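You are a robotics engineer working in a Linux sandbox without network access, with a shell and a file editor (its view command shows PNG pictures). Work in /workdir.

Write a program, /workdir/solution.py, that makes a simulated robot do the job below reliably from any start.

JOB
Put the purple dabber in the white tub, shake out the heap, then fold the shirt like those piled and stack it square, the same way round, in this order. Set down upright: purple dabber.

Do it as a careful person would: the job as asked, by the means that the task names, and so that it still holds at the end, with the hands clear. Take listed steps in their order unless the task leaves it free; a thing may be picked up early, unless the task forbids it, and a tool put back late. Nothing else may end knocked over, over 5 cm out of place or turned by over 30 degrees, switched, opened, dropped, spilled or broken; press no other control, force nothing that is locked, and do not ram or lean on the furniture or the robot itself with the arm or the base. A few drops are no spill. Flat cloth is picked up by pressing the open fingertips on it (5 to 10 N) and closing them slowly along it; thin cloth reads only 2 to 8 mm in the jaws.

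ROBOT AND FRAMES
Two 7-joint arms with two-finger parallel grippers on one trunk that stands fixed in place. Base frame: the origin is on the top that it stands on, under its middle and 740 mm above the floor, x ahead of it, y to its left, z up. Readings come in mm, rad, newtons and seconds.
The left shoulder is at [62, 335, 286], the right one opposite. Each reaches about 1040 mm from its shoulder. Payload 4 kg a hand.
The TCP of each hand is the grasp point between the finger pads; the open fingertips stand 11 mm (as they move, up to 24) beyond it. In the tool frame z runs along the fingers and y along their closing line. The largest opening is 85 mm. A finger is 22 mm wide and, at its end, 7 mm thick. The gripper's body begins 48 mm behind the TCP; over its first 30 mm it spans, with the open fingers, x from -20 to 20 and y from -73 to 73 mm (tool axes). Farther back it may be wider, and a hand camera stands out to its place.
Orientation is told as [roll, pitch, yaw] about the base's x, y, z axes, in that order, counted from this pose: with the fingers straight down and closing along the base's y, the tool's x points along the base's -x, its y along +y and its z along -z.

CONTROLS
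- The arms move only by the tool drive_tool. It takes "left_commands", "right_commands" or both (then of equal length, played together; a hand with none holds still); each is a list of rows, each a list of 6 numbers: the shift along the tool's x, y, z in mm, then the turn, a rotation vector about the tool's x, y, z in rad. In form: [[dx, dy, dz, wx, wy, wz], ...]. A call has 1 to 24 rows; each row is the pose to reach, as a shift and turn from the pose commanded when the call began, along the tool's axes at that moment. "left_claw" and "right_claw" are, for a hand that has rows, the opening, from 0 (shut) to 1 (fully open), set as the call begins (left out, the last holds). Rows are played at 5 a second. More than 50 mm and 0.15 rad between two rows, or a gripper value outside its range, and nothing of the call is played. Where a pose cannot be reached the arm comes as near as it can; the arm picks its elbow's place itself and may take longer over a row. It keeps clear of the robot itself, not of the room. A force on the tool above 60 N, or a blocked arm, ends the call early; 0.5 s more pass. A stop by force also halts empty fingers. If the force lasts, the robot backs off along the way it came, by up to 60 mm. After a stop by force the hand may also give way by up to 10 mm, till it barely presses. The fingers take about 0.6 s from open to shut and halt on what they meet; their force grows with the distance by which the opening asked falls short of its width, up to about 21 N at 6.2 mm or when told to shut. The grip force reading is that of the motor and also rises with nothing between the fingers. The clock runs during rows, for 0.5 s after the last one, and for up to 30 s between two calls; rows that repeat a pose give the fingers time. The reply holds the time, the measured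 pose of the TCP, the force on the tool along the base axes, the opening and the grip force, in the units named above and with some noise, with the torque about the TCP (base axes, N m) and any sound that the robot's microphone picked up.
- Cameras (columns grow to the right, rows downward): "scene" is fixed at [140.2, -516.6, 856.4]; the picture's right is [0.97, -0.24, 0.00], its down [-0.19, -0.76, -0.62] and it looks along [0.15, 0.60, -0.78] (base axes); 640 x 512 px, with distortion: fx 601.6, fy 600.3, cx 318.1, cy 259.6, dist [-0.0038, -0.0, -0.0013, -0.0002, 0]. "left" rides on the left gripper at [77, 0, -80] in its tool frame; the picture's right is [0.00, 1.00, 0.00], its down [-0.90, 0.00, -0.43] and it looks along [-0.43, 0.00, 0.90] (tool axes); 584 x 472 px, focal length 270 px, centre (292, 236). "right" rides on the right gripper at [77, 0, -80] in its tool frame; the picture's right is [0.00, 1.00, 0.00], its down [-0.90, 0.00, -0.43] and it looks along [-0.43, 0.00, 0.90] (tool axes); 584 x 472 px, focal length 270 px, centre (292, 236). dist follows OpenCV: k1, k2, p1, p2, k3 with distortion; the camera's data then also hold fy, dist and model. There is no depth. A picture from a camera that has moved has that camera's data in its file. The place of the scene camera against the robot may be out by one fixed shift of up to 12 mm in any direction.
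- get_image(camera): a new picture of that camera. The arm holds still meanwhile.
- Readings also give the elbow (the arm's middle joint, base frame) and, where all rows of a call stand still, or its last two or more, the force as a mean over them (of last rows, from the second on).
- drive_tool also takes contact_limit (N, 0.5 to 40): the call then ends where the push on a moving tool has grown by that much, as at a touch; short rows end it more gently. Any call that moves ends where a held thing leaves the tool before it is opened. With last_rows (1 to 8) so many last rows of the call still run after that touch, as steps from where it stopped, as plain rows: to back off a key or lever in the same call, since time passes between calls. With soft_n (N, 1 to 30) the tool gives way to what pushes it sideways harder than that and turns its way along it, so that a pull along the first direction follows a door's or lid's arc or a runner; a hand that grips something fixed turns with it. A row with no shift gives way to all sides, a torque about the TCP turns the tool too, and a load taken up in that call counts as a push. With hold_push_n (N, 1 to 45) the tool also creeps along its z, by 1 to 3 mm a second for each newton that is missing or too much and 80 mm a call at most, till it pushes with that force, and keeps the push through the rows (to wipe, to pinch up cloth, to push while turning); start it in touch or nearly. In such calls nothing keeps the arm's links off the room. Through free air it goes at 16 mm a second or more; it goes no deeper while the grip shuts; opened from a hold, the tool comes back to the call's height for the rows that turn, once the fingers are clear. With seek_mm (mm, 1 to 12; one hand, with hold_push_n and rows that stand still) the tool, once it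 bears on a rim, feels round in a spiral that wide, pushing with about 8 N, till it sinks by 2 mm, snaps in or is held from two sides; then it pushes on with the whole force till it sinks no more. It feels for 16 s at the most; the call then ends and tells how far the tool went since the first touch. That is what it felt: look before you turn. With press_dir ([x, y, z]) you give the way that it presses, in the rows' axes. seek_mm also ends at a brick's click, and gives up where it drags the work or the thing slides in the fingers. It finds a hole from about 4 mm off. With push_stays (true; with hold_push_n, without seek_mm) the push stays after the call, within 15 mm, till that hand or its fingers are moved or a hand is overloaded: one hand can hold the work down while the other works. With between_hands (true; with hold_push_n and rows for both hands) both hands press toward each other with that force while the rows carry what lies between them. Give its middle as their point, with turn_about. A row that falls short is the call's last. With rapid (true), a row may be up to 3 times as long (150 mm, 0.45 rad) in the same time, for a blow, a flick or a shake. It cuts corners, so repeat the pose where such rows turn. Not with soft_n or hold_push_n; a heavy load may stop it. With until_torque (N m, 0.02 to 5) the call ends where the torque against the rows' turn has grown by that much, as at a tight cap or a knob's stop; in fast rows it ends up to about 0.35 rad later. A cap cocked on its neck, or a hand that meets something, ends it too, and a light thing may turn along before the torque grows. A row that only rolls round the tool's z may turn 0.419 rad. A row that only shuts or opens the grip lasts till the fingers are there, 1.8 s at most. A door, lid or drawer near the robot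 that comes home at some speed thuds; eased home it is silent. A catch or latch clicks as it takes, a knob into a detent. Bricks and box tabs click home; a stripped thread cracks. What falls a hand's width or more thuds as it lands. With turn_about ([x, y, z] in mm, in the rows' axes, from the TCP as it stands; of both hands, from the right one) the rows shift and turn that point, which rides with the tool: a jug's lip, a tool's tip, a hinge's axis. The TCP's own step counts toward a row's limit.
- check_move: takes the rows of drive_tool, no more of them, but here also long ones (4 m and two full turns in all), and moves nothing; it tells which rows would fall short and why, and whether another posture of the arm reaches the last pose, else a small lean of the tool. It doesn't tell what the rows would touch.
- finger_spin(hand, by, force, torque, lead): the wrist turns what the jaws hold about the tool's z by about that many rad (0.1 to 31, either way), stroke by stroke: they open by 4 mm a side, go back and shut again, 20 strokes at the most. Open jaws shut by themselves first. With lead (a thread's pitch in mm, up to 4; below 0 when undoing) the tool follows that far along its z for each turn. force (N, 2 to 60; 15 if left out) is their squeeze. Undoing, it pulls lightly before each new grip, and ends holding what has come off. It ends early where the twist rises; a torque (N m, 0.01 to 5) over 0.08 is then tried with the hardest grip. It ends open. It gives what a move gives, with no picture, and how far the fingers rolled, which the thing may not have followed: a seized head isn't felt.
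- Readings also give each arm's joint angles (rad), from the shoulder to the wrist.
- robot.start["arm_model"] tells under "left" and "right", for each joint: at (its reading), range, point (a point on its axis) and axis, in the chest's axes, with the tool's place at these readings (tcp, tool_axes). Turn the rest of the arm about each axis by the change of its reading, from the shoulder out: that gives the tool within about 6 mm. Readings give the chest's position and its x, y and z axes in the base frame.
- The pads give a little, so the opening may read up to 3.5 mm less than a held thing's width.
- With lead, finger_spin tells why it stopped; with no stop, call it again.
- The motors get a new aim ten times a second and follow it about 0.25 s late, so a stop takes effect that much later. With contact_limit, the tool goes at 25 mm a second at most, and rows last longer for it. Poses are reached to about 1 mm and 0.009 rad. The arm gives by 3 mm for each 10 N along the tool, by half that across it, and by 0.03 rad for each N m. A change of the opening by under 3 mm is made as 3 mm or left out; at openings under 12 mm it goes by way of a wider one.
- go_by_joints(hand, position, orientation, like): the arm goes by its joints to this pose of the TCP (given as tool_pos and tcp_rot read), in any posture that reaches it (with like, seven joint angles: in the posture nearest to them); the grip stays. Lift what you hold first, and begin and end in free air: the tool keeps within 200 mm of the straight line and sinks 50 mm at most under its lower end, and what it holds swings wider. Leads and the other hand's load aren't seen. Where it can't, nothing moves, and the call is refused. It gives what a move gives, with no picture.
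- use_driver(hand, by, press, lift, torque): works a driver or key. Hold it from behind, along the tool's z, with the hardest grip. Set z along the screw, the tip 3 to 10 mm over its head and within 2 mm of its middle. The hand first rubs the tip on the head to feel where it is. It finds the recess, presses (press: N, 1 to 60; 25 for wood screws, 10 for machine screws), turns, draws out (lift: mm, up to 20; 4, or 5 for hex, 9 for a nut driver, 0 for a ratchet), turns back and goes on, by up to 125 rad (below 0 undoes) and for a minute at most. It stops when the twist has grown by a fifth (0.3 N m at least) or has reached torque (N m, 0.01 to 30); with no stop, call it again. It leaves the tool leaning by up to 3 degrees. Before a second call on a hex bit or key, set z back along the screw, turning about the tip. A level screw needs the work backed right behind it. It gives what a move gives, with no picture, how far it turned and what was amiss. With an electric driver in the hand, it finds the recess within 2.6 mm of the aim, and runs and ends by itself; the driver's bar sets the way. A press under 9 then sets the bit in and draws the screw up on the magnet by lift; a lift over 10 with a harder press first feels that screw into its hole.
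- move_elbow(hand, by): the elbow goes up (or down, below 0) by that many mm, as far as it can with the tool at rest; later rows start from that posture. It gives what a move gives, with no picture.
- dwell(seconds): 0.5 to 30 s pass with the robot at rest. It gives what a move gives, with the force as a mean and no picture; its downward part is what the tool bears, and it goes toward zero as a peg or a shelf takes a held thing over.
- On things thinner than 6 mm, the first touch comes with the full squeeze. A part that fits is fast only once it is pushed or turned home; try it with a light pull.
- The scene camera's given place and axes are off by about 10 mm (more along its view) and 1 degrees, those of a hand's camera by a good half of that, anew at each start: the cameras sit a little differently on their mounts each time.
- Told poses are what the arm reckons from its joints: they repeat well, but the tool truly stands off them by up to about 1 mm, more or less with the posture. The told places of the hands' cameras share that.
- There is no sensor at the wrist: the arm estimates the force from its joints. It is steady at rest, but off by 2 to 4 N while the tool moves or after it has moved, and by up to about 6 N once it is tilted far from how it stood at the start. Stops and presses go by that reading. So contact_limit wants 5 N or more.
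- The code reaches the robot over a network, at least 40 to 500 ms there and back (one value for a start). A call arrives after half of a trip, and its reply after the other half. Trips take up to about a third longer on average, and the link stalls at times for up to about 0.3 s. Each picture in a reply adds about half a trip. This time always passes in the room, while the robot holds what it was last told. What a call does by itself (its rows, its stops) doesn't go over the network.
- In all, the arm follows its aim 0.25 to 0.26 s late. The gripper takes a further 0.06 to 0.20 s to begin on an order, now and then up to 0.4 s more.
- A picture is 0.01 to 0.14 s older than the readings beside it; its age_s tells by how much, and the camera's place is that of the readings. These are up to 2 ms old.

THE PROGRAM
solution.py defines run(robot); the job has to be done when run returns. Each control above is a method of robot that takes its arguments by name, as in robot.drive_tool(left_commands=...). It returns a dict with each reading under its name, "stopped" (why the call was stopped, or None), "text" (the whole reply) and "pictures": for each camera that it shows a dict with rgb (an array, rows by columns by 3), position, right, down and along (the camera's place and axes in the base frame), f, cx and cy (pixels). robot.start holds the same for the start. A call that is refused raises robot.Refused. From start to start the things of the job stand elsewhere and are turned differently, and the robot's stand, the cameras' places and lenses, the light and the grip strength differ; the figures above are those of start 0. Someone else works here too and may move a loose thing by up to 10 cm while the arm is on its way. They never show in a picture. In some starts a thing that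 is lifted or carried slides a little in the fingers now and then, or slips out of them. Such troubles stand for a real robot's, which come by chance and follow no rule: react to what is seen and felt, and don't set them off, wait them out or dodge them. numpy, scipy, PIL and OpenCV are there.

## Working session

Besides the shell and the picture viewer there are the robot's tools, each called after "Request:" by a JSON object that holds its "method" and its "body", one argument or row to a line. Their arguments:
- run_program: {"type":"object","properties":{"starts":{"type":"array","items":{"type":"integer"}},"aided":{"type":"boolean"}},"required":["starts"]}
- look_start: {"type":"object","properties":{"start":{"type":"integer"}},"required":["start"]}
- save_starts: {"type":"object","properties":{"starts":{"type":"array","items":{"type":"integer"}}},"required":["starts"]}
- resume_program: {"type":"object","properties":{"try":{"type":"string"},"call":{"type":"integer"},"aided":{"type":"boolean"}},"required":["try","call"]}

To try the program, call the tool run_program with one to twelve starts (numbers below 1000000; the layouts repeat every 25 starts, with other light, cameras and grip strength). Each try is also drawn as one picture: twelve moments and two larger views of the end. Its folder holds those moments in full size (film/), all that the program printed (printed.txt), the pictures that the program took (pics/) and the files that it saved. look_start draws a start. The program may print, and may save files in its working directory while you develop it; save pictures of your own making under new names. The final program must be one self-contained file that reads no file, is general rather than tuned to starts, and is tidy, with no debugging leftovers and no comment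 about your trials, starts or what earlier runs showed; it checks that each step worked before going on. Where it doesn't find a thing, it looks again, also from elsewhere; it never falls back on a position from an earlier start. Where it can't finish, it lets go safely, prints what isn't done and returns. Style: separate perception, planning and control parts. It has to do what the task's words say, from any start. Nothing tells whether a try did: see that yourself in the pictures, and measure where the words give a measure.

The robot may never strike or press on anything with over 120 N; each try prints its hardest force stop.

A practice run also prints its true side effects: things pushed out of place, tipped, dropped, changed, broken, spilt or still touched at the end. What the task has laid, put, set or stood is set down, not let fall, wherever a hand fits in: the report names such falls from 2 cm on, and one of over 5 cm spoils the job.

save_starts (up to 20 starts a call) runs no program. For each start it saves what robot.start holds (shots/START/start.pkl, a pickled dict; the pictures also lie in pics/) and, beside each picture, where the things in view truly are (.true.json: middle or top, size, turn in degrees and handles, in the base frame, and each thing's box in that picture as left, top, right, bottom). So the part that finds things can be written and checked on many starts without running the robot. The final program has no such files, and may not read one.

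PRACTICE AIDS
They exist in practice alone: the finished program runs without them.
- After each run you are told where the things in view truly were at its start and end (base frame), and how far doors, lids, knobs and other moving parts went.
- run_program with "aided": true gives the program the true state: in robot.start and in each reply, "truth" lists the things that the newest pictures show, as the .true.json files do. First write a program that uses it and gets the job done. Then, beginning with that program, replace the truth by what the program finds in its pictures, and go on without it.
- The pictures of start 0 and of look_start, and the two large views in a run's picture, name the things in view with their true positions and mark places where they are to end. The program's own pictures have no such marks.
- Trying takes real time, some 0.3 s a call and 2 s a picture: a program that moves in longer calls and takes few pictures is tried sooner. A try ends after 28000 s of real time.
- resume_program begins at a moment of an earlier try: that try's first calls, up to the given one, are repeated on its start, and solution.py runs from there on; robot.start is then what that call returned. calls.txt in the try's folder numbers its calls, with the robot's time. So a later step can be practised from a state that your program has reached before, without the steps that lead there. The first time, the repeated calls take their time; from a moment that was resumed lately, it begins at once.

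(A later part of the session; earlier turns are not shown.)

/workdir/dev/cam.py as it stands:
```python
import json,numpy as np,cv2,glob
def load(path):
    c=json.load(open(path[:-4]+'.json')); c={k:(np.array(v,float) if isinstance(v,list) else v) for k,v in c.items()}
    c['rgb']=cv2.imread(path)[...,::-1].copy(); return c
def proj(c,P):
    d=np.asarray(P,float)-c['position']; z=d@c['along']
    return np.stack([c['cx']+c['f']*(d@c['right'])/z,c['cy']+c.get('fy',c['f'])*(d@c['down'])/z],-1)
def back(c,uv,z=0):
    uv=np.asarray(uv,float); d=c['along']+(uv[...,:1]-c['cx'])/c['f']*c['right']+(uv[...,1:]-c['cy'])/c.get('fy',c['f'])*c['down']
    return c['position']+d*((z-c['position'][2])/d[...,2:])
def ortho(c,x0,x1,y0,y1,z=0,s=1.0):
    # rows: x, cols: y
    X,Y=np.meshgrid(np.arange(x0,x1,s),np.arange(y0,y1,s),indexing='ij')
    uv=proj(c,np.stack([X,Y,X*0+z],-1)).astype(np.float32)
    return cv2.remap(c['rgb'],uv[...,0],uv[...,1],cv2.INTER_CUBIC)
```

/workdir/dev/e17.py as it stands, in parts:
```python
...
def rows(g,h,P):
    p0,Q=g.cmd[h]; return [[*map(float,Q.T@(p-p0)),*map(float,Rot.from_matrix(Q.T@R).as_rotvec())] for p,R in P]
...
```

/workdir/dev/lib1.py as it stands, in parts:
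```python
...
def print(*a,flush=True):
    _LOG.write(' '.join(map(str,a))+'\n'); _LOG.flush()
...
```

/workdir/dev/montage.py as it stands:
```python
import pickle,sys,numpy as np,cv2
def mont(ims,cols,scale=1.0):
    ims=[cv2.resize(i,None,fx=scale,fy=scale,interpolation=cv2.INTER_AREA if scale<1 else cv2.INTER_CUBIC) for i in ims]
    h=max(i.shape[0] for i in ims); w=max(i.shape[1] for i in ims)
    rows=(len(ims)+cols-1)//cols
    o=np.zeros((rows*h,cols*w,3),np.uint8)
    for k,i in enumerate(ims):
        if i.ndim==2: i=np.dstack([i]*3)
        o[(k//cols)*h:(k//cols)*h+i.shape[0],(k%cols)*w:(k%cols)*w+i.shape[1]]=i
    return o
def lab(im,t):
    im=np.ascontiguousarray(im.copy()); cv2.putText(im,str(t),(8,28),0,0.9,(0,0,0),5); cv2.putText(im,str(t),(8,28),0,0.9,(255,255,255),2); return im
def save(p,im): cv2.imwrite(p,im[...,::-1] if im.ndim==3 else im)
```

```bash
cd /workdir && cat runs/025_start2/log.txt | cut -c1-420
```

```text
#1 swing_to<survey<run<run t=8.0 (7s cpu 0) L(400 300 420) w85.2 F(1 -1 -1) j3=0.1 R(446 -409 291) w85.2 F(0 0 0) j3=0.9  
#2 swing_to<survey<run<run t=16.2 (14s cpu 0) L(400 300 420) w85.2 F(1 -1 -1) j3=0.1 R(400 -300 420) w85.2 F(-0 -0 1) j3=0.1  
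#3 picture<survey<run<run get_image {'camera': 'left'}
   truth {'centre': [204, -195, 32], 'corners': [[305, -217, 2], [242, -101, 3], [111, -163, 7], [198, -298, 14]], 'top_z': 111, 'own_corners': [[222, -150, 1], [217, -215, 1], [217, -282, 1], [166, -132, 1]], 'lies_open': 0.19, 'neck': [209, -236, 34]}
  camera_shift 0.3s -> array([-0., -3., -9.])
#4 picture<survey<run<run get_image {'camera': 'right'}
   truth {'centre': [204, -195, 32], 'corners': [[305, -217, 2], [242, -101, 3], [111, -163, 7], [198, -298, 14]], 'top_z': 111, 'own_corners': [[222, -150, 1], [217, -215, 1], [217, -282, 1], [166, -132, 1]], 'lies_open': 0.19, 'neck': [209, -236, 34]}
  camera_shift 0.3s -> array([ 3., 4., 11.])
  find_pile 0.0s -> Block(frame=Frame(origin=array([324., 412.]), heading=15.862028121948242), size=(224.7100372314453, 186.16604614257812), top=46.0, cut=False)
  find_pile 0.0s -> None
#5 travel<look<locate t=19.9 (20s cpu 1) L(400 172 224) w85.2 F(-0 0 -0) j3=-0.1 R(139 -207 327) w85.2 F(-0 -2 0) j3=-0.5  
#6 picture<look<locate<first get_image {'camera': 'right'}
   truth {'centre': [204, -195, 32], 'corners': [[305, -217, 2], [242, -101, 3], [111, -163, 7], [198, -298, 14]], 'top_z': 111, 'own_corners': [[222, -150, 1], [217, -215, 1], [217, -282, 1], [166, -132, 1]], 'lies_open': 0.19, 'neck': [209, -236, 34]}
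  find_tub 0.1s -> None
  find_tub 0.2s -> Block(frame=Frame(origin=array([ 388., -288.]), heading=8), size=(115.0, 115.0), top=54.0, cut=np.False_)
  find_dabber 0.1s -> Dabber(place=array([436., 207.]), lying=None, cut=False)
  find_dabber 0.0s -> None
survey Block(frame=Frame(origin=array([  0., 236.]), heading=0), size=(np.float64(1136.0), np.float64(1368.0)), top=0, cut=False) Block(frame=Frame(origin=array([ 388., -288.]), heading=8), size=(115.0, 115.0), top=54.0, cut=np.False_) Block(frame=Frame(origin=array([324., 412.]), heading=15.862028121948242), size=(224.7100372314453, 186.16604614257812), top=46.0, cut=False) Dabber(place=array([436., 207.]), lying=No
#7 travel<look<locate t=22.8 (24s cpu 2) L(400 91 224) w85.2 F(1 1 -0) j3=-0.2 R(325 -289 227) w85.2 F(-1 1 3) j3=-0.1  
#8 picture<look<locate<see_tub get_image {'camera': 'right'}
   truth {'centre': [204, -195, 32], 'corners': [[305, -217, 2], [242, -101, 3], [111, -163, 7], [198, -298, 14]], 'top_z': 111, 'own_corners': [[222, -150, 1], [217, -215, 1], [217, -282, 1], [166, -132, 1]], 'lies_open': 0.19, 'neck': [209, -236, 34]}
  find_tub 0.2s -> Block(frame=Frame(origin=array([ 386., -288.]), heading=4), size=(115.0, 115.0), top=54.0, cut=np.False_)
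  find_dabber 0.0s -> None
#9 travel<look<locate t=27.4 (30s cpu 2) L(399 587 223) w85.2 F(1 -0 -1) j3=0.2 R(371 206 191) w85.2 F(1 -1 -0) j3=-0.3  
#10 picture<look<locate<move_dabber get_image {'camera': 'right'}
   truth {'centre': [204, -195, 32], 'corners': [[305, -217, 2], [242, -101, 3], [111, -163, 7], [198, -298, 14]], 'top_z': 111, 'own_corners': [[222, -150, 1], [217, -215, 1], [217, -282, 1], [166, -132, 1]], 'lies_open': 0.19, 'neck': [209, -236, 34]}
  find_dabber 0.1s -> Dabber(place=array([435., 205.]), lying=None, cut=False)
  plan_dabber_grip 0.5s -> ('right', np.float64(-15.0), np.float64(-38.82081941102322), np.float64(0.0))
#11 travel<move_dabber<put_dabber_in_tub t=30.0 (33s cpu 2) L(399 586 223) w85.2 F(1 -0 0) j3=0.2 R(436 205 92) w85.2 F(1 -1 2) j3=-0.3  
#12 picture<move_dabber<put_dabber_in_tub<run get_image {'camera': 'right'}
   truth {'centre': [204, -195, 32], 'corners': [[305, -217, 2], [242, -101, 3], [111, -163, 7], [198, -298, 14]], 'top_z': 111, 'own_corners': [[222, -150, 1], [217, -215, 1], [217, -282, 1], [166, -132, 1]], 'lies_open': 0.19, 'neck': [209, -236, 34]}
  find_dabber 0.1s -> Dabber(place=array([436., 206.]), lying=None, cut=False)
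#13 move_dabber<put_dabber_in_tub<run t=31.2 (36s cpu 2) L(399 586 223) w85.2 F(2 -0 0) j3=0.2 R(436 205 47) w60.0 F(-0 -0 1) j3=-0.3  
#14 set_jaws<move_dabber<put_dabber_in_tub t=32.4 (37s cpu 2) L(399 586 223) w85.2 F(2 -0 0) j3=0.2 R(436 204 46) w21.6 F(-0 0 1) j3=-0.3  
#15 move_dabber<put_dabber_in_tub<run t=36.6 (42s cpu 2) L(400 80 224) w85.2 F(0 1 -1) j3=-0.2 R(401 -301 117) w21.6 F(0 -0 -0) j3=-0.3  
#16 move_dabber<put_dabber_in_tub<run t=37.4 (44s cpu 2) L(400 80 224) w85.2 F(0 1 -1) j3=-0.2 R(400 -301 75) w21.6 F(-0 -3 1) j3=-0.3  
#17 move_dabber<put_dabber_in_tub<run t=39.5 (47s cpu 2) L(400 80 224) w85.2 F(0 1 -1) j3=-0.2 R(400 -301 50) w21.6 F(0 -1 1) j3=-0.2  
#18 set_jaws<let_go<move_dabber t=40.5 (48s cpu 2) L(400 80 224) w85.2 F(0 1 -1) j3=-0.2 R(401 -301 51) w44.0 F(-1 -0 0) j3=-0.2  
#19 let_go<move_dabber<put_dabber_in_tub t=41.5 (49s cpu 3) L(400 80 295) w85.2 F(-0 0 -1) j3=-0.2 R(400 -300 121) w44.0 F(0 -0 -1) j3=-0.3  
#20 travel<look<locate t=45.0 (53s cpu 3) L(323 -288 228) w85.2 F(0 1 -0) j3=-0.1 R(400 -669 225) w84.8 F(-0 0 0) j3=-0.2  
#21 picture<look<locate<see_tub get_image {'camera': 'left'}
   truth {'centre': [204, -195, 32], 'corners': [[305, -217, 2], [242, -101, 3], [111, -163, 7], [198, -298, 14]], 'top_z': 111, 'own_corners': [[222, -150, 1], [217, -215, 1], [217, -282, 1], [166, -132, 1]], 'lies_open': 0.19, 'neck': [209, -236, 34]}
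  find_tub 0.2s -> Block(frame=Frame(origin=array([ 386., -288.]), heading=8), size=(115.0, 115.0), top=54.0, cut=np.False_)
  find_dabber 0.1s -> Dabber(place=array([ 400., -298.]), lying=None, cut=False)
#22 travel<look<locate t=47.5 (57s cpu 3) L(143 -195 258) w85.2 F(1 0 0) j3=-0.1 R(400 -575 225) w84.8 F(-0 -2 0) j3=-0.2  
#23 picture<look<locate<see_shirt get_image {'camera': 'left'}
   truth {'centre': [204, -195, 32], 'corners': [[305, -217, 2], [242, -101, 3], [111, -163, 7], [198, -298, 14]], 'top_z': 111, 'own_corners': [[222, -150, 1], [217, -215, 1], [217, -282, 1], [166, -132, 1]], 'lies_open': 0.19, 'neck': [209, -236, 34]}
hem [Corner(place=array([  96., -187.]), outward=np.float64(-176.38893724324606), angle=np.float64(135.533051172049)), Corner(place=array([ 203., -299.]), outward=np.float64(-115.76642246836866), angle=np.float64(91.1344815800511))] 59.74376095461908 roof None area 27782.491111056064
  plan_corner_hang 2.0s -> (np.float64(2.1633043053309016), Hold(side=-1, turns=array([-184., -43.])), array([[ 162., -105., 0., -81., -0., 0.], [ 205., -287., 0., 60., 12., 21.]]), [array([ 183., -196., 0., -167., 187., 0.]), array([ 183., -196., 130., -167., 207., 0.]), array([ 266., -111., 460., -167., 300., 0.]), array([430., 60., 480., 195., 380., 0.])], Frame(origin=array([430., 60.]), heading=195))
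#24 travel<pinch<hang_by_corners t=55.5 (69s cpu 5) L(162 -106 112) w41.6 F(1 0 -1) j3=-0.5 R(210 -280 113) w42.4 F(0 -1 1) j3=-0.7  
#25 pinch<hang_by_corners<shake_out t=56.7 (78s cpu 5) L(162 -107 23) w41.6 F(1 -1 2) j3=-0.4 R(210 -281 25) w42.4 F(3 -1 6) j3=-0.5  
#26 set_jaws<pinch<hang_by_corners t=62.2 (142s cpu 5) L(161 -108 25) w4.8 F(-2 1 7) j3=-0.4 R(210 -281 26) w4.4 F(4 -2 11) j3=-0.5  
#27 carry<hang_by_corners<shake_out t=68.2 (203s cpu 5) L(380 243 504) w4.8 F(0 1 -0) j3=-0.2 R(476 -126 504) w4.4 F(0 -1 -2) j3=-0.9  
#28 carry<hang_by_corners<shake_out t=70.4 (222s cpu 5) L(370 278 504) w4.8 F(1 -3 -1) j3=-0.1 R(485 -162 503) w4.4 F(-2 4 1) j3=-0.9  
#29 shake<hang_by_corners<shake_out t=72.6 (240s cpu 5) L(369 279 504) w4.8 F(2 -3 -1) j3=-0.1 R(485 -162 503) w4.4 F(-1 4 -2) j3=-0.9  
#30 carry<hang_by_corners<shake_out t=77.7 (279s cpu 5) L(112 126 79) w4.8 F(1 0 -0) j3=-0.5 R(192 -156 78) w4.4 F(0 -1 1) j3=-0.5  
#31 set_jaws<let_go<hang_by_corners t=78.9 (287s cpu 5) L(112 126 79) w41.6 F(1 0 -1) j3=-0.5 R(192 -156 78) w42.4 F(0 -1 1) j3=-0.5  
#32 let_go<hang_by_corners<shake_out t=79.9 (293s cpu 5) L(112 126 150) w41.6 F(1 -0 -1) j3=-0.6 R(192 -155 148) w42.4 F(2 -1 0) j3=-0.7  
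#33 travel<look<locate t=82.9 (300s cpu 5) L(260 79 412) w85.2 F(-1 1 -1) j3=-0.2 R(400 -362 224) w85.2 F(1 0 0) j3=-0.2  
#34 picture<look<locate<see_shirt get_image {'camera': 'left'}
   truth {'centre': [224, -8, 15], 'corners': [[410, -97, 21], [305, 171, 12], [75, 146, 9], [186, -175, 8]], 'top_z': 60, 'own_corners': [[293, 170, 2], [407, -102, 12], [216, -163, 1], [86, 133, 12]], 'lies_open': 0.52, 'neck': [169, -64, 2]}
hem [Corner(place=array([415., -93.]), outward=np.float64(-22.05926132807538), angle=np.float64(114.57966449522189)), Corner(place=array([300., 174.]), outward=np.float64(68.7121676643983), angle=np.float64(135.2892290746015))] 12.922291075004997 roof None area 76226.73527215427
  plan_hem_hang 2.0s -> (np.float64(5.421464893270989), Hold(side=1, turns=array([-135., -45.])), array([[292., 152., 0., -22., 0., -0.], [392., -84., 0., 68., 0., -0.]]), [array([342., 34., 0., 23., 256., 0.]), array([314., 22., 60., 23., 256., 0.]), array([186., -33., 500., 23., 275., 0.]), array([ 322., -166., 520., -80., 275., -0.])], [array([ 322., -166., 520., -80., 275., -0.]), array([ 322., -166., 420., -80.,
#35 travel<pinch<hang_by_hem t=89.5 (309s cpu 7) L(292 150 112) w36.4 F(1 2 -1) j3=-0.1 R(392 -85 110) w36.4 F(-1 -2 1) j3=-0.3  
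#36 pinch<hang_by_hem<shake_out t=91.3 (320s cpu 7) L(292 150 25) w36.4 F(0 2 7) j3=-0.1 R(394 -85 25) w36.0 F(-1 -2 10) j3=-0.3  
#37 set_jaws<pinch<hang_by_hem t=96.9 (376s cpu 7) L(292 150 26) w8.0 F(0 1 10) j3=-0.1 R(392 -84 26) w4.0 F(-3 1 12) j3=-0.3  
#38 carry<hang_by_hem<shake_out t=102.4 (418s cpu 8) L(278 48 532) w3.6 F(-0 -2 -0) j3=-0.1 R(195 -218 530) w4.0 F(0 2 -0) j3=-0.2  
#39 carry<hang_by_hem<shake_out t=105.4 (439s cpu 8) L(451 -134 542) w3.6 F(-3 0 0) j3=-0.3 R(183 -193 542) w3.6 F(1 1 2) j3=-0.3  
#40 shake<hang_by_hem<shake_out t=107.8 (455s cpu 8) L(451 -134 542) w3.6 F(-4 0 0) j3=-0.2 R(183 -194 543) w3.6 F(3 -1 -1) j3=-0.3  
#41 carry<hang_by_hem<shake_out t=114.9 (501s cpu 8) L(386 252 46) w3.6 F(-3 0 0) j3=-0.7 R(127 204 44) w3.6 F(4 -0 1) j3=-0.3  
#42 set_jaws<let_go<hang_by_hem t=116.3 (510s cpu 8) L(387 252 46) w42.4 F(-1 0 0) j3=-0.7 R(126 204 43) w41.6 F(2 -1 -0) j3=-0.3  
#43 let_go<hang_by_hem<shake_out t=117.2 (515s cpu 8) L(387 252 116) w42.4 F(-1 0 0) j3=-0.8 R(125 204 114) w41.6 F(0 -0 1) j3=-0.3  
#44 travel<look<locate t=121.5 (520s cpu 8) L(277 89 471) w85.2 F(0 0 -0) j3=-1.2 R(400 -355 224) w85.2 F(-1 -1 1) j3=-0.0  
#45 picture<look<locate<see_shirt get_image {'camera': 'left'}
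   truth {'centre': [278, 63, 6], 'corners': [[493, -23, 6], [397, 249, 18], [92, 205, 22], [100, -56, 3]], 'top_z': 39, 'own_corners': [[385, 226, 11], [107, 192, 29], [104, -51, 24], [480, 9, 23]], 'lies_open': 0.77, 'neck': [308, -119, 2]}
hem [Corner(place=array([391., 259.]), outward=np.float64(49.727728557660555), angle=np.float64(84.58109280677519)), Corner(place=array([ 84., 211.]), outward=np.float64(-210.61433711551004), angle=np.float64(80.46644070318956))] 7.096068984769176 roof [273. -11.] area 113703.70265995488
frame Frame(origin=array([235., 235.]), heading=np.float64(-74.96805315708126)) area 113704 cut False roof [248. -27.]
   sides [-153. -149. -154. -154. -152. -152. -164. -193. -203. -176. -151. -123.] [118. 151. 153. 154. 154. 154. 154. 172. 186. 200. 189.  98.]
   ends [-9. -6. -5. -4. -3. -1.  0.  1.  3.  4.  5.  6.  8.] [359. 370. 364. 359. 359. 359. 360. 364. 365. 361. 356. 348. 342.]
#46 travel<pinch<fold_under t=125.8 (526s cpu 8) L(331 228 111) w35.6 F(1 1 -1) j3=-2.0 R(401 -54 111) w36.4 F(0 0 0) j3=-0.1  
#47 pinch<fold_under<fold_sides t=127.8 (537s cpu 8) L(332 228 26) w36.4 F(0 1 15) j3=-2.3 R(402 -54 25) w36.4 F(-1 -0 11) j3=-0.1  
#48 set_jaws<pinch<fold_under t=133.3 (590s cpu 8) L(332 228 28) w3.6 F(-0 0 18) j3=-2.3 R(402 -54 26) w4.0 F(-0 1 13) j3=-0.0  
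#49 carry<fold_under<fold_sides t=138.7 (640s cpu 8) L(351 234 36) w3.6 F(0 0 0) j3=-0.8 R(421 -52 34) w3.6 F(-0 1 0) j3=-0.1  
#50 set_jaws<let_go<fold_under t=139.9 (649s cpu 8) L(351 234 36) w40.4 F(0 1 0) j3=-0.8 R(420 -52 34) w39.6 F(1 -2 -0) j3=-0.1  
#51 let_go<fold_under<fold_sides t=140.8 (654s cpu 8) L(350 234 106) w40.4 F(0 -0 -1) j3=-0.9 R(420 -52 105) w39.6 F(2 1 0) j3=-0.1  
#52 travel<look<locate t=144.3 (659s cpu 8) L(228 70 433) w85.2 F(1 1 -0) j3=-1.0 R(399 -371 224) w85.2 F(0 0 1) j3=0.1  
#53 picture<look<locate<see_shirt get_image {'camera': 'left'}
   truth {'centre': [273, 63, 8], 'corners': [[427, -77, 9], [394, 227, 2], [116, 209, 24], [103, -64, 4]], 'top_z': 37, 'own_corners': [[389, 217, 2], [131, 194, 28], [88, -44, 4], [345, -24, 3]], 'lies_open': 0.64, 'neck': [330, -112, 2]}
#54 travel<look<locate t=146.2 (661s cpu 9) L(243 128 532) w85.2 F(-1 0 0) j3=-0.8 R(400 -314 224) w85.2 F(0 -1 0) j3=0.0  
#55 picture<look<locate<see_shirt get_image {'camera': 'left'}
   truth {'centre': [273, 63, 8], 'corners': [[427, -77, 9], [394, 227, 2], [116, 209, 24], [103, -64, 4]], 'top_z': 37, 'own_corners': [[389, 217, 2], [131, 194, 28], [88, -44, 4], [345, -24, 3]], 'lies_open': 0.64, 'neck': [330, -112, 2]}
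frame Frame(origin=array([245., 244.]), heading=np.float64(-74.31929127256461)) area 94201 cut False roof [253. -21.]
   sides [-140. -141. -146. -144. -147. -148. -189. -220. -224. -196. -164. -130.  -74.] [102. 130. 119.  89.  90.  90.  91.  89.  89.  93.  93.  95.  57.]
   ends [-6. -6. -3. -3. -3. -0.  0.  1.  3.  3.  3.  5.  6.] [361. 368. 373. 366. 363. 362. 364. 368. 372. 372. 367. 361. 355.]
#56 travel<pinch<fold_under t=150.1 (666s cpu 9) L(164 195 114) w36.4 F(2 1 -1) j3=-1.7 R(255 -109 111) w36.0 F(1 0 2) j3=-0.2  
#57 pinch<fold_under<fold_sides t=152.2 (680s cpu 9) L(164 195 29) w38.0 F(2 1 14) j3=-2.1 R(256 -109 25) w36.8 F(-0 0 15) j3=-0.1  
#58 set_jaws<pinch<fold_under t=154.4 (704s cpu 9) L(163 194 30) w3.6 F(0 0 17) j3=-2.0 R(257 -108 26) w3.6 F(2 -1 17) j3=-0.1  
#59 carry<fold_under<fold_sides t=160.7 (779s cpu 9) L(144 190 36) w3.2 F(3 2 0) j3=-2.4 R(238 -111 36) w3.2 F(1 -1 0) j3=0.5  
#60 set_jaws<let_go<fold_under t=161.9 (788s cpu 9) L(144 190 36) w40.0 F(2 2 -1) j3=-2.4 R(238 -110 35) w40.4 F(1 -1 0) j3=0.5  
#61 let_go<fold_under<fold_sides t=162.8 (792s cpu 9) L(144 190 105) w40.0 F(1 1 -1) j3=-2.2 R(238 -111 106) w40.4 F(-1 -2 0) j3=0.7  
#62 travel<look<locate t=166.2 (796s cpu 9) L(292 467 314) w85.2 F(1 0 -1) j3=-2.5 R(401 32 222) w85.2 F(1 -0 -0) j3=0.5  
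#63 picture<look<locate<see_pile get_image {'camera': 'left'}
   truth {'centre': [285, 64, 10], 'corners': [[409, -86, 10], [376, 231, 8], [140, 209, 12], [242, -131, 20]], 'top_z': 34, 'own_corners': [[376, 216, 2], [145, 202, 3], [345, -1, 9], [341, -24, 3]], 'lies_open': 0.47, 'neck': [309, -116, 2]}
  find_pile 0.0s -> Block(frame=Frame(origin=array([323., 411.]), heading=14.098326683044434), size=(225.1893768310547, 188.6154022216797), top=46.0, cut=False)
#64 travel<look<locate t=169.7 (800s cpu 9) L(288 93 417) w85.2 F(-1 0 -0) j3=-1.9 R(400 -348 224) w85.2 F(-0 -2 1) j3=0.7  
#65 picture<look<locate<see_shirt get_image {'camera': 'left'}
   truth {'centre': [285, 64, 10], 'corners': [[409, -86, 10], [376, 231, 8], [140, 209, 12], [242, -131, 20]], 'top_z': 34, 'own_corners': [[376, 216, 2], [145, 202, 3], [345, -1, 9], [341, -24, 3]], 'lies_open': 0.47, 'neck': [309, -116, 2]}
#66 travel<look<locate t=171.6 (804s cpu 9) L(258 122 517) w85.2 F(0 1 0) j3=-2.1 R(400 -319 224) w85.2 F(-0 -1 -2) j3=0.7  
#67 picture<look<locate<see_shirt get_image {'camera': 'left'}
   truth {'centre': [285, 64, 10], 'corners': [[409, -86, 10], [376, 231, 8], [140, 209, 12], [242, -131, 20]], 'top_z': 34, 'own_corners': [[376, 216, 2], [145, 202, 3], [345, -1, 9], [341, -24, 3]], 'lies_open': 0.47, 'neck': [309, -116, 2]}
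frame Frame(origin=array([239., 231.]), heading=np.float64(-75.37506629036571)) area 66627 cut False roof [244. -31.]
   sides [-103.  -94.  -93.  -93.  -94.  -93.  -91.  -90.  -92.  -90.  -87.  -87.] [ 98. 133.  93.  94.  93.  92.  92.  89.  90.  91.  89.  87.]
   ends [-15. -13.  -6.   0.   1.   0.   0.   1.   2.  -1.  -3.  -4.  -1.] [297. 361. 361. 353. 349. 350. 352. 357. 367. 360. 353. 351. 329.]
#68 travel<pinch<stack t=176.6 (810s cpu 10) L(200 82 113) w37.6 F(1 1 -0) j3=-2.3 R(346 120 110) w37.6 F(0 -1 0) j3=0.2  
#69 pinch<stack<run t=177.7 (815s cpu 10) L(200 82 26) w38.0 F(1 2 8) j3=-2.7 R(346 122 27) w38.4 F(-2 -2 13) j3=0.1  
#70 set_jaws<pinch<stack t=180.3 (852s cpu 10) L(200 81 28) w4.8 F(1 1 12) j3=-2.7 R(348 123 28) w3.6 F(0 0 14) j3=0.1  
#71 carry<stack<run t=186.9 (956s cpu 10) L(200 172 331) w4.0 F(0 0 -2) j3=-2.5 R(332 99 328) w3.6 F(0 1 1) j3=0.3  
#72 carry<stack<run t=189.9 (981s cpu 10) L(186 454 330) w4.0 F(0 -0 -1) j3=-2.6 R(222 304 327) w3.2 F(-0 -1 2) j3=0.4  
#73 carry<stack<run t=193.5 (1019s cpu 10) L(421 512 86) w3.6 F(-0 -0 -0) j3=-1.2 R(449 353 85) w3.2 F(-1 1 1) j3=0.2  
#74 set_jaws<let_go<stack t=195.4 (1037s cpu 10) L(420 513 86) w47.6 F(-0 -0 -1) j3=-1.2 R(448 354 86) w47.6 F(0 -0 -0) j3=0.2  
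#75 let_go<stack<run t=197.2 (1048s cpu 10) L(421 514 156) w47.6 F(-0 0 -2) j3=-1.2 R(448 354 156) w47.6 F(-2 1 0) j3=0.2  
#76 travel<look<locate t=200.2 (1051s cpu 10) L(307 472 389) w85.2 F(0 1 -1) j3=-2.0 R(400 30 222) w85.2 F(-0 -0 1) j3=0.4  
#77 picture<look<locate<see_shirt get_image {'camera': 'left'}
   truth {'centre': [341, 409, 57], 'corners': [[458, 342, 56], [418, 527, 67], [213, 485, 58], [280, 274, 39]], 'top_z': 85, 'own_corners': [[347, 299, 14], [253, 500, 26], [301, 371, 52], [292, 351, 59]], 'lies_open': 0.34, 'neck': [227, 395, 47]}
frame Frame(origin=array([433., 438.]), heading=194.09832668304443) area 46391 cut False roof [ 99. -27.]
   sides [-101. -107. -108. -112. -118. -104. -105.  -65.] [ 96.  98. 105. 114. 115. 112. 104.  44.]
   ends [ -9.  -9.  -9.  -8. -10. -10. -10. -11. -12. -12. -11.  -7.  -5.] [208. 213. 219. 211. 207. 205. 207. 208. 215. 218. 209. 204. 196.]
```

View /workdir/runs/025_start2/film.png

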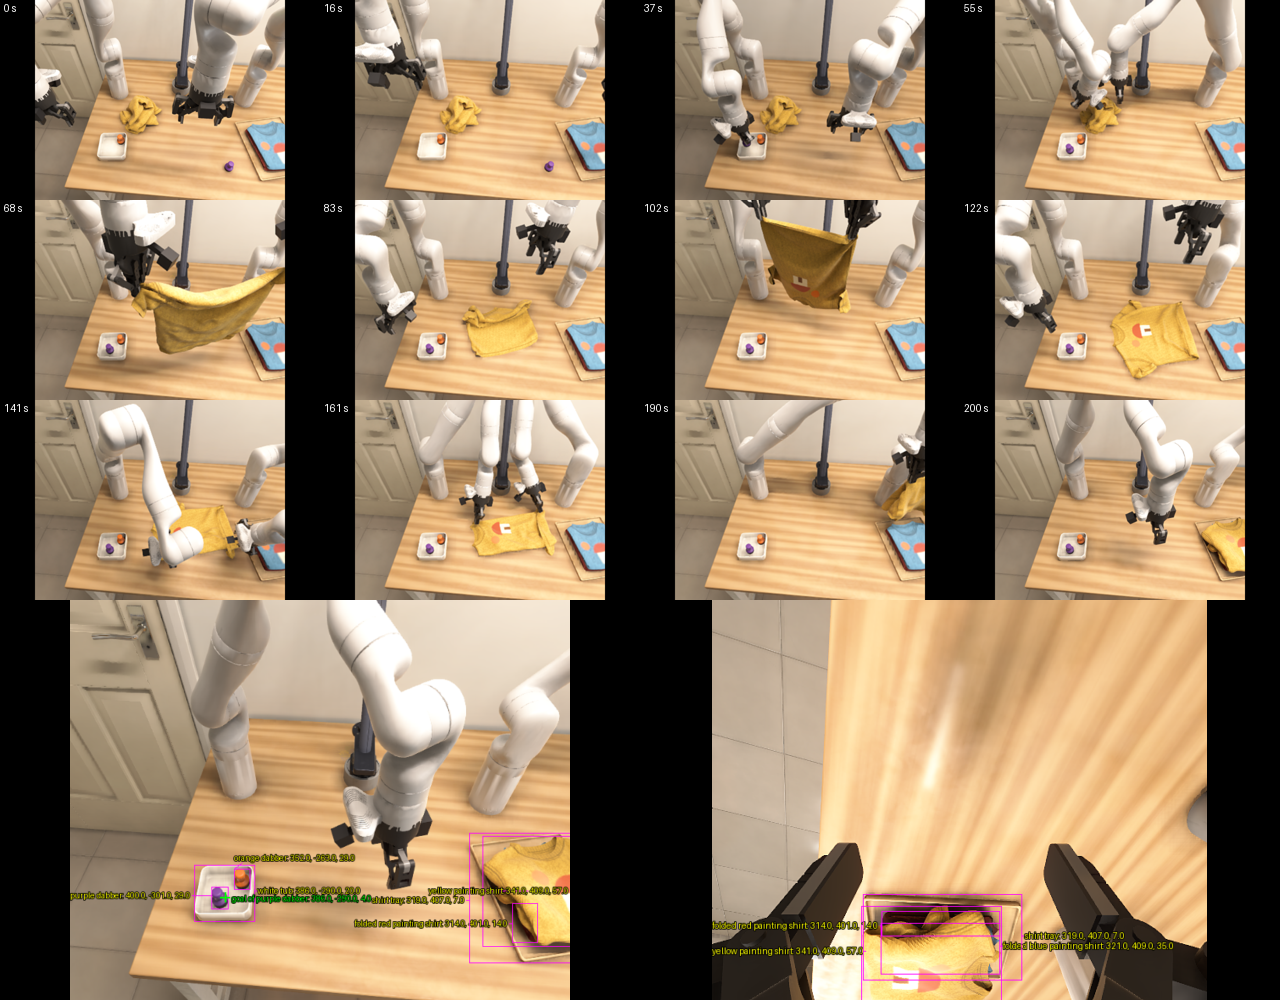

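```bash
cd /workdir && for s in 0 1 4 5 7 10; do echo "== $s"; grep -v "truth\|find_\|camera_shift" runs/025_start$s/log.txt | grep "^#" | tail -3 | cut -c1-600; done; cat dev/show.py dev/top.py; ls runs/025_start2/pics | grep png
```

```text
== 0
#33 travel<look<locate t=90.7 (345s cpu 5) L(260 91 412) w85.3 F(-1 2 2) j3=-0.2 R(400 -352 224) w85.3 F(-3 2 1) j3=0.2  
#34 picture<look<locate<see_shirt get_image {'camera': 'left'}
#35 travel<pinch<hang_by_hem t=96.8 (357s cpu 7) L(335 27 286) w36.4 F(-1 0 -0) j3=-0.2 R(338 -74 190) w36.4 F(-0 2 2) j3=0.0  ['left hand out of reach, approached as far as the arm can: row 10 (row 10: the arm would meet the other arm; short by 18.0 mm and 0.035 rad)', 'right hand out of reach, approached as far as the arm can: row 10 (row 10: the arm would meet the other arm; short by 11.0 mm and 0.035 rad)']
== 1
#3 picture<survey<run<run get_image {'camera': 'left'}
#4 picture<survey<run<run get_image {'camera': 'right'}
#5 travel<look<locate t=20.6 (20s cpu 1) L(399 125 234) w85.2 F(-1 -0 -0) j3=-0.1 R(160 -268 332) w85.2 F(0 -0 -0) j3=-0.2 stopped in row 10 (right hand): the arm was blocked (forearm on something outside); the commanded pose is now the measured one ['the right forearm leant on something, up to 48 N', 'hardest press of base, trunk or arm so far: 47 N', 'stops so far: 1', 'stopped in row 10 (right hand): the arm was blocked (forearm on something outside); the commanded pose is now the measured one']
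== 4
#26 travel<pinch<hang_by_corners t=58.5 (72s cpu 5) L(197 -522 162) w42.3 F(-0 0 0) j3=-0.4 R(232 -728 168) w42.3 F(-0 -0 -0) j3=1.5  
#27 travel<pinch<hang_by_corners t=60.5 (75s cpu 5) L(188 -543 112) w42.3 F(1 1 1) j3=-0.4 R(232 -735 112) w42.3 F(-0 -2 0) j3=1.6  
#28 pinch<hang_by_corners<shake_out t=61.4 (78s cpu 5) L(189 -544 80) w42.3 F(1 2 1) j3=-0.4 R(232 -735 74) w42.3 F(-0 -2 1) j3=1.6  ['left hand out of reach, approached as far as the arm can: row 1 (row 1: the arm would meet the other arm; short by 5.0 mm and 0.0 rad)']
== 5
#3 picture<survey<run<run get_image {'camera': 'left'}
#4 picture<survey<run<run get_image {'camera': 'right'}
#5 travel<look<locate t=20.6 (27s cpu 1) L(399 178 230) w85.1 F(-0 0 -1) j3=-0.1 R(131 -208 329) w85.1 F(2 0 0) j3=-0.5 stopped in row 10 (right hand): the arm was blocked (forearm on something outside); the commanded pose is now the measured one ['the right forearm leant on something, up to 27 N', 'stops so far: 1', 'stopped in row 10 (right hand): the arm was blocked (forearm on something outside); the commanded pose is now the measured one']
== 7
#20 travel<look<locate t=56.5 (69s cpu 3) L(400 156 224) w85.3 F(0 -2 2) j3=-0.2 R(334 -224 228) w85.3 F(-2 -1 0) j3=-1.0  
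#21 picture<look<locate<see_tub get_image {'camera': 'right'}
#22 travel<look<locate t=61.0 (74s cpu 3) L(400 208 224) w85.3 F(1 -2 1) j3=-0.2 R(111 -173 255) w85.3 F(0 -2 1) j3=-0.7 stopped in row 10 (right hand): the arm was blocked (forearm on something outside); the commanded pose is now the measured one ['the right forearm leant on something, up to 70 N', 'hardest press of base, trunk or arm so far: 69 N', 'stops so far: 1', 'stopped in row 10 (right hand): the arm was blocked (forearm on something outside); the commanded pose is now the measured one']
== 10
#45 picture<look<locate<see_shirt get_image {'camera': 'right'}
#46 travel<pinch<hang_by_hem t=143.3 (679s cpu 11) L(256 -86 178) w36.3 F(-0 2 1) j3=-0.5 R(437 -170 235) w35.7 F(-0 -1 1) j3=1.4  
#47 travel<pinch<hang_by_hem t=148.9 (686s cpu 11) L(220 -141 167) w36.3 F(2 2 0) j3=-1.6 R(473 -167 173) w35.7 F(-0 0 0) j3=1.0  ['left hand out of reach, approached as far as the arm can: row 6 (row 6: the arm would meet the other arm; short by 4.0 mm and 0.035 rad)']
import sys,glob,os
from montage import *
# usage: show.py run cols scale [names...]
run=sorted(glob.glob(f'/workdir/runs/{sys.argv[1]}*'))[-1]; cols=int(sys.argv[2]); sc=float(sys.argv[3])
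fs=[]
for n in (sys.argv[4:] or ['']):
    if '-' in n:
        a,b=n.split('-'); fs+=[f for f in sorted(glob.glob(f'{run}/pics/*.png')) if int(a)<=int(os.path.basename(f).split('_')[0])<=int(b)]
    else: fs+=sorted(glob.glob(f'{run}/pics/{n}*.png'))
if not sys.argv[4:]: fs=[f for f in fs if not os.path.basename(f).startswith('000')]
save('/workdir/viz/s.png',mont([lab(cv2.imread(f)[...,::-1],os.path.basename(f)[:-4]) for f in fs],cols,sc))
print(len(fs))
import sys,glob
from cam import *; from montage import *; from t3 import grid
# top.py cols scale x0 x1 y0 y1 z run:name ...
cols=int(sys.argv[1]); s=float(sys.argv[2]); x0,x1,y0,y1,z=map(int,sys.argv[3:8]); ims=[]
for a in sys.argv[8:]:
    r,n=a.split(':'); fs=sorted(glob.glob(f'/workdir/runs/{r}*/pics/*_left.png')) if n=='L' else sorted(glob.glob(f'/workdir/runs/{r}*/pics/{n}*.png'))
    f=fs[-1]; ims.append(lab(grid(ortho(load(f),x0,x1,y0,y1,z,s),x0,y0,s),a))
save('/workdir/viz/t.png',mont(ims,cols))
000_left.png
000_right.png
000_scene.png
005_left.png
006_right.png
008_right.png
011_right.png
013_right.png
016_right.png
027_left.png
029_left.png
045_left.png
061_left.png
071_left.png
073_left.png
083_left.png
086_left.png
088_left.png
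101_left.png
```

```bash
cd /workdir && ls runs/025_start7/film; cat runs/025_start7/calls.txt | tail -3 | cut -c1-300; python3 - <<'E'
import json,glob
for s in (0,1,2,5,7,14):
    d=json.load(open(f'runs/025_start{s}/pics/000_scene.json')); print(s,{k:d[k] for k in ('position','along')})
E
cat dev/room.py | head -40
```

```text
00_0s.png
01_8s.png
02_17s.png
03_17s.png
04_22s.png
05_31s.png
06_36s.png
07_45s.png
08_50s.png
09_50s.png
10_56s.png
11_61s.png
20 56.5 s drive_tool
21 56.8 s get_image
22 61.0 s drive_tool
0 {'position': [140.2, -516.6, 856.4], 'along': [0.1523, 0.6034, -0.7828]}
1 {'position': [1086.3, -280.6, 1026.6], 'along': [-0.6671, 0.0905, -0.7395]}
2 {'position': [776.3, -62.4, 830.1], 'along': [-0.6283, -0.0466, -0.7765]}
5 {'position': [1400.2, 458.9, 1259.4], 'along': [-0.6766, -0.3142, -0.6659]}
7 {'position': [1104.5, 18.6, 996.5], 'along': [-0.7272, -0.0281, -0.6858]}
14 {'position': [792.2, 52.5, 800.6], 'along': [-0.6988, -0.102, -0.708]}
import json,glob,numpy as np,cv2
from scipy import ndimage as ndi
exec(open('/workdir/src/a_head.py').read())
FRONT={7:515,8:515,9:515,22:515,14:461}; RIGHT={7:-395,8:-395,13:-395,14:-395,22:-395,24:-395}
def truth(k):
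    T={}
    for f in glob.glob(f'/workdir/shots/{k}/pics/*.true.json'):
        d=json.load(open(f)); d=d if isinstance(d,list) else d.get('things',d)
        for t in d: T[t['name']]=t
    for f in glob.glob(f'/workdir/runs/0[12][90]_start{k}/truth.json'): T.update(json.load(open(f)))
    return T
def rectd(P,c,size,yaw):
    l=np.abs(Frame(np.array(c[:2]),yaw).local(P))-np.array(size[:2])/2
    return np.hypot(*np.maximum(l,0).transpose(2,0,1))+np.minimum(l.max(-1),0)
if __name__=='__main__':
  X,Y=np.meshgrid(np.arange(-200,800,5.),np.arange(-1100,1100,5.),indexing='ij'); P=np.stack([X,Y],-1)
  out=[(s,t) for s in np.linspace(20,440,15) for t in(-160,160)]+[(s,t) for s in(45,90,135,180) for t in(-205,205)]+[(s,t) for s in(15,440) for t in np.linspace(-160,160,9)]+[(s,t) for s in (120,230,340) for t in (-80,0,80)]
  out=np.array(out); loc=np.c_[220-out[:,0],out[:,1]]
  for k in range(25):
    T=truth(k)
    if 'white tub' not in T or 'shirt tray' not in T: print(k,'missing',list(T)); continue
    tb,tr=T['white tub'],T['shirt tray']
    D=np.minimum(rectd(P,tb['centre'],tb['size'],tb['yaw'])-15,rectd(P,tr['centre'],tr['size'],tr['yaw'])+5)
    for c in((0,0),(60,330),(60,-330)): D=np.minimum(D,length(P-c)-70)
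    D=np.minimum(D,FRONT.get(k,560)+10-X); D=np.minimum(D,Y-RIGHT.get(k,-950 if k in(4,10) else -430)+10); D=np.minimum(D,X-30)
    cx,cy=np.meshgrid(np.arange(200,450,10.),np.arange(-600,600,10.),indexing='ij'); C=np.stack([cx,cy],-1).reshape(-1,2)
    row=[]
    for th in range(0,360,15):
        W=C[:,None]+(loc@Frame(0,th).axes)[None]
        d=ndi.map_coordinates(D,[(W[...,0]+200)/5,(W[...,1]+1100)/5],order=1).min(1); row.append(d.max())
    print(f'{k:2d}',' '.join(f'{v:3.0f}' for v in row))
  print('th',' '.join(f'{v:3.0f}' for v in range(0,360,15)))
```

View /workdir/runs/025_start7/film.png

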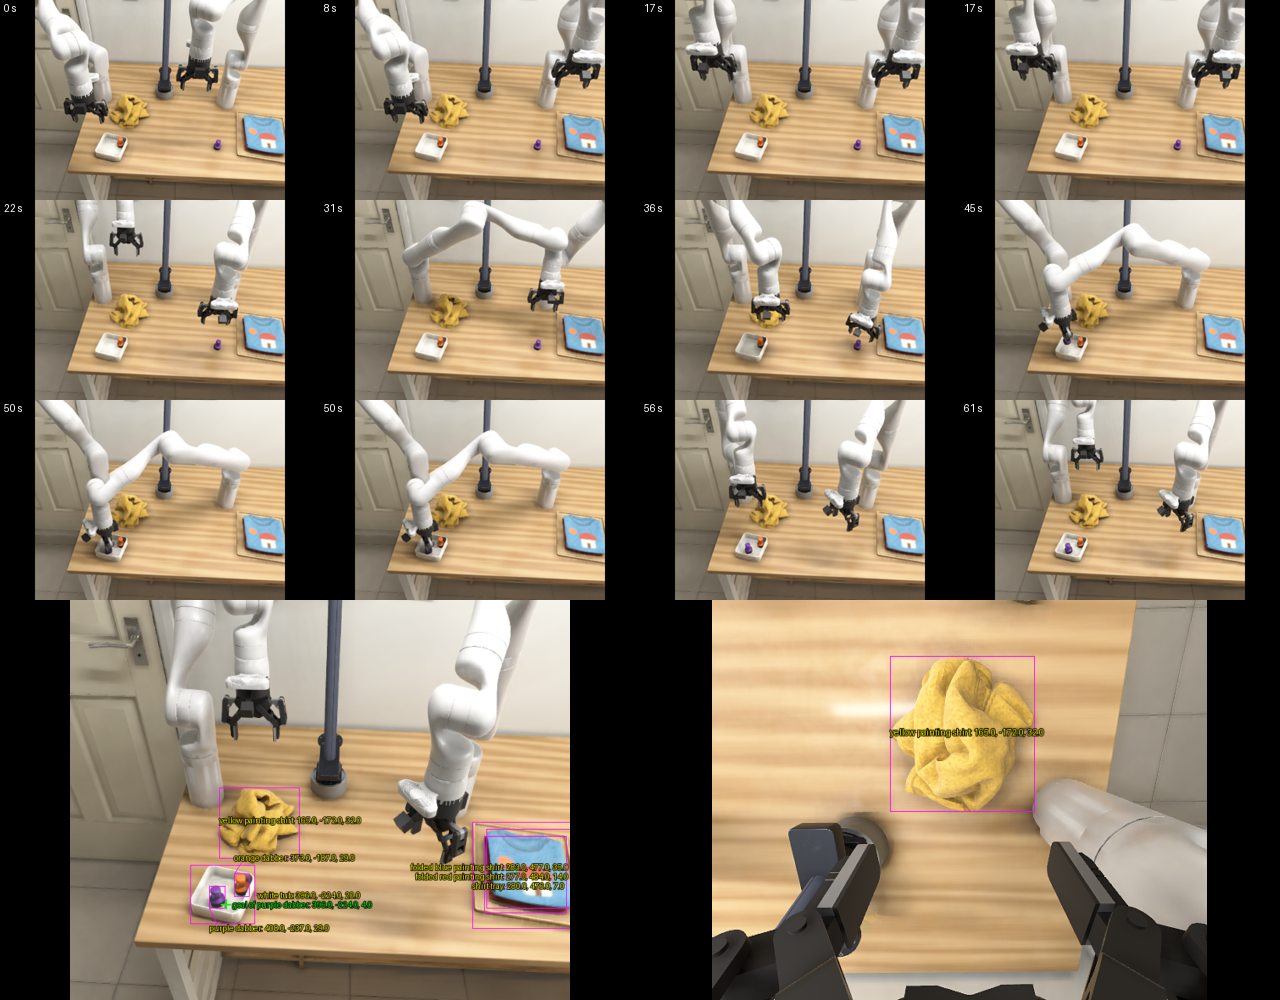

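```bash
cd /workdir/dev && cat > row.py <<'E'
import sys,glob,os,re
from montage import *
# row.py run scale first_index starts... : one row of hand pictures for each start
run,sc,first=sys.argv[1],float(sys.argv[2]),int(sys.argv[3]); rows=[]
for s in sys.argv[4:]:
    fs=[f for f in sorted(glob.glob(f'/workdir/runs/{run}_start{s}/pics/*.png')) if int(os.path.basename(f).split('_')[0])>=first]
    rows.append([lab(cv2.imread(f)[:300,100:484,::-1],s+':'+os.path.basename(f)[:-4]) for f in fs])
n=max(map(len,rows)); ims=[]
for r in rows: ims+=r+[np.zeros_like(r[0])]*(n-len(r))
save('/workdir/viz/s.png',mont(ims,n,sc))
E
python3 row.py 025 0.62 36 0 2 3 10 13 20 22
```

```text
(no output)
```

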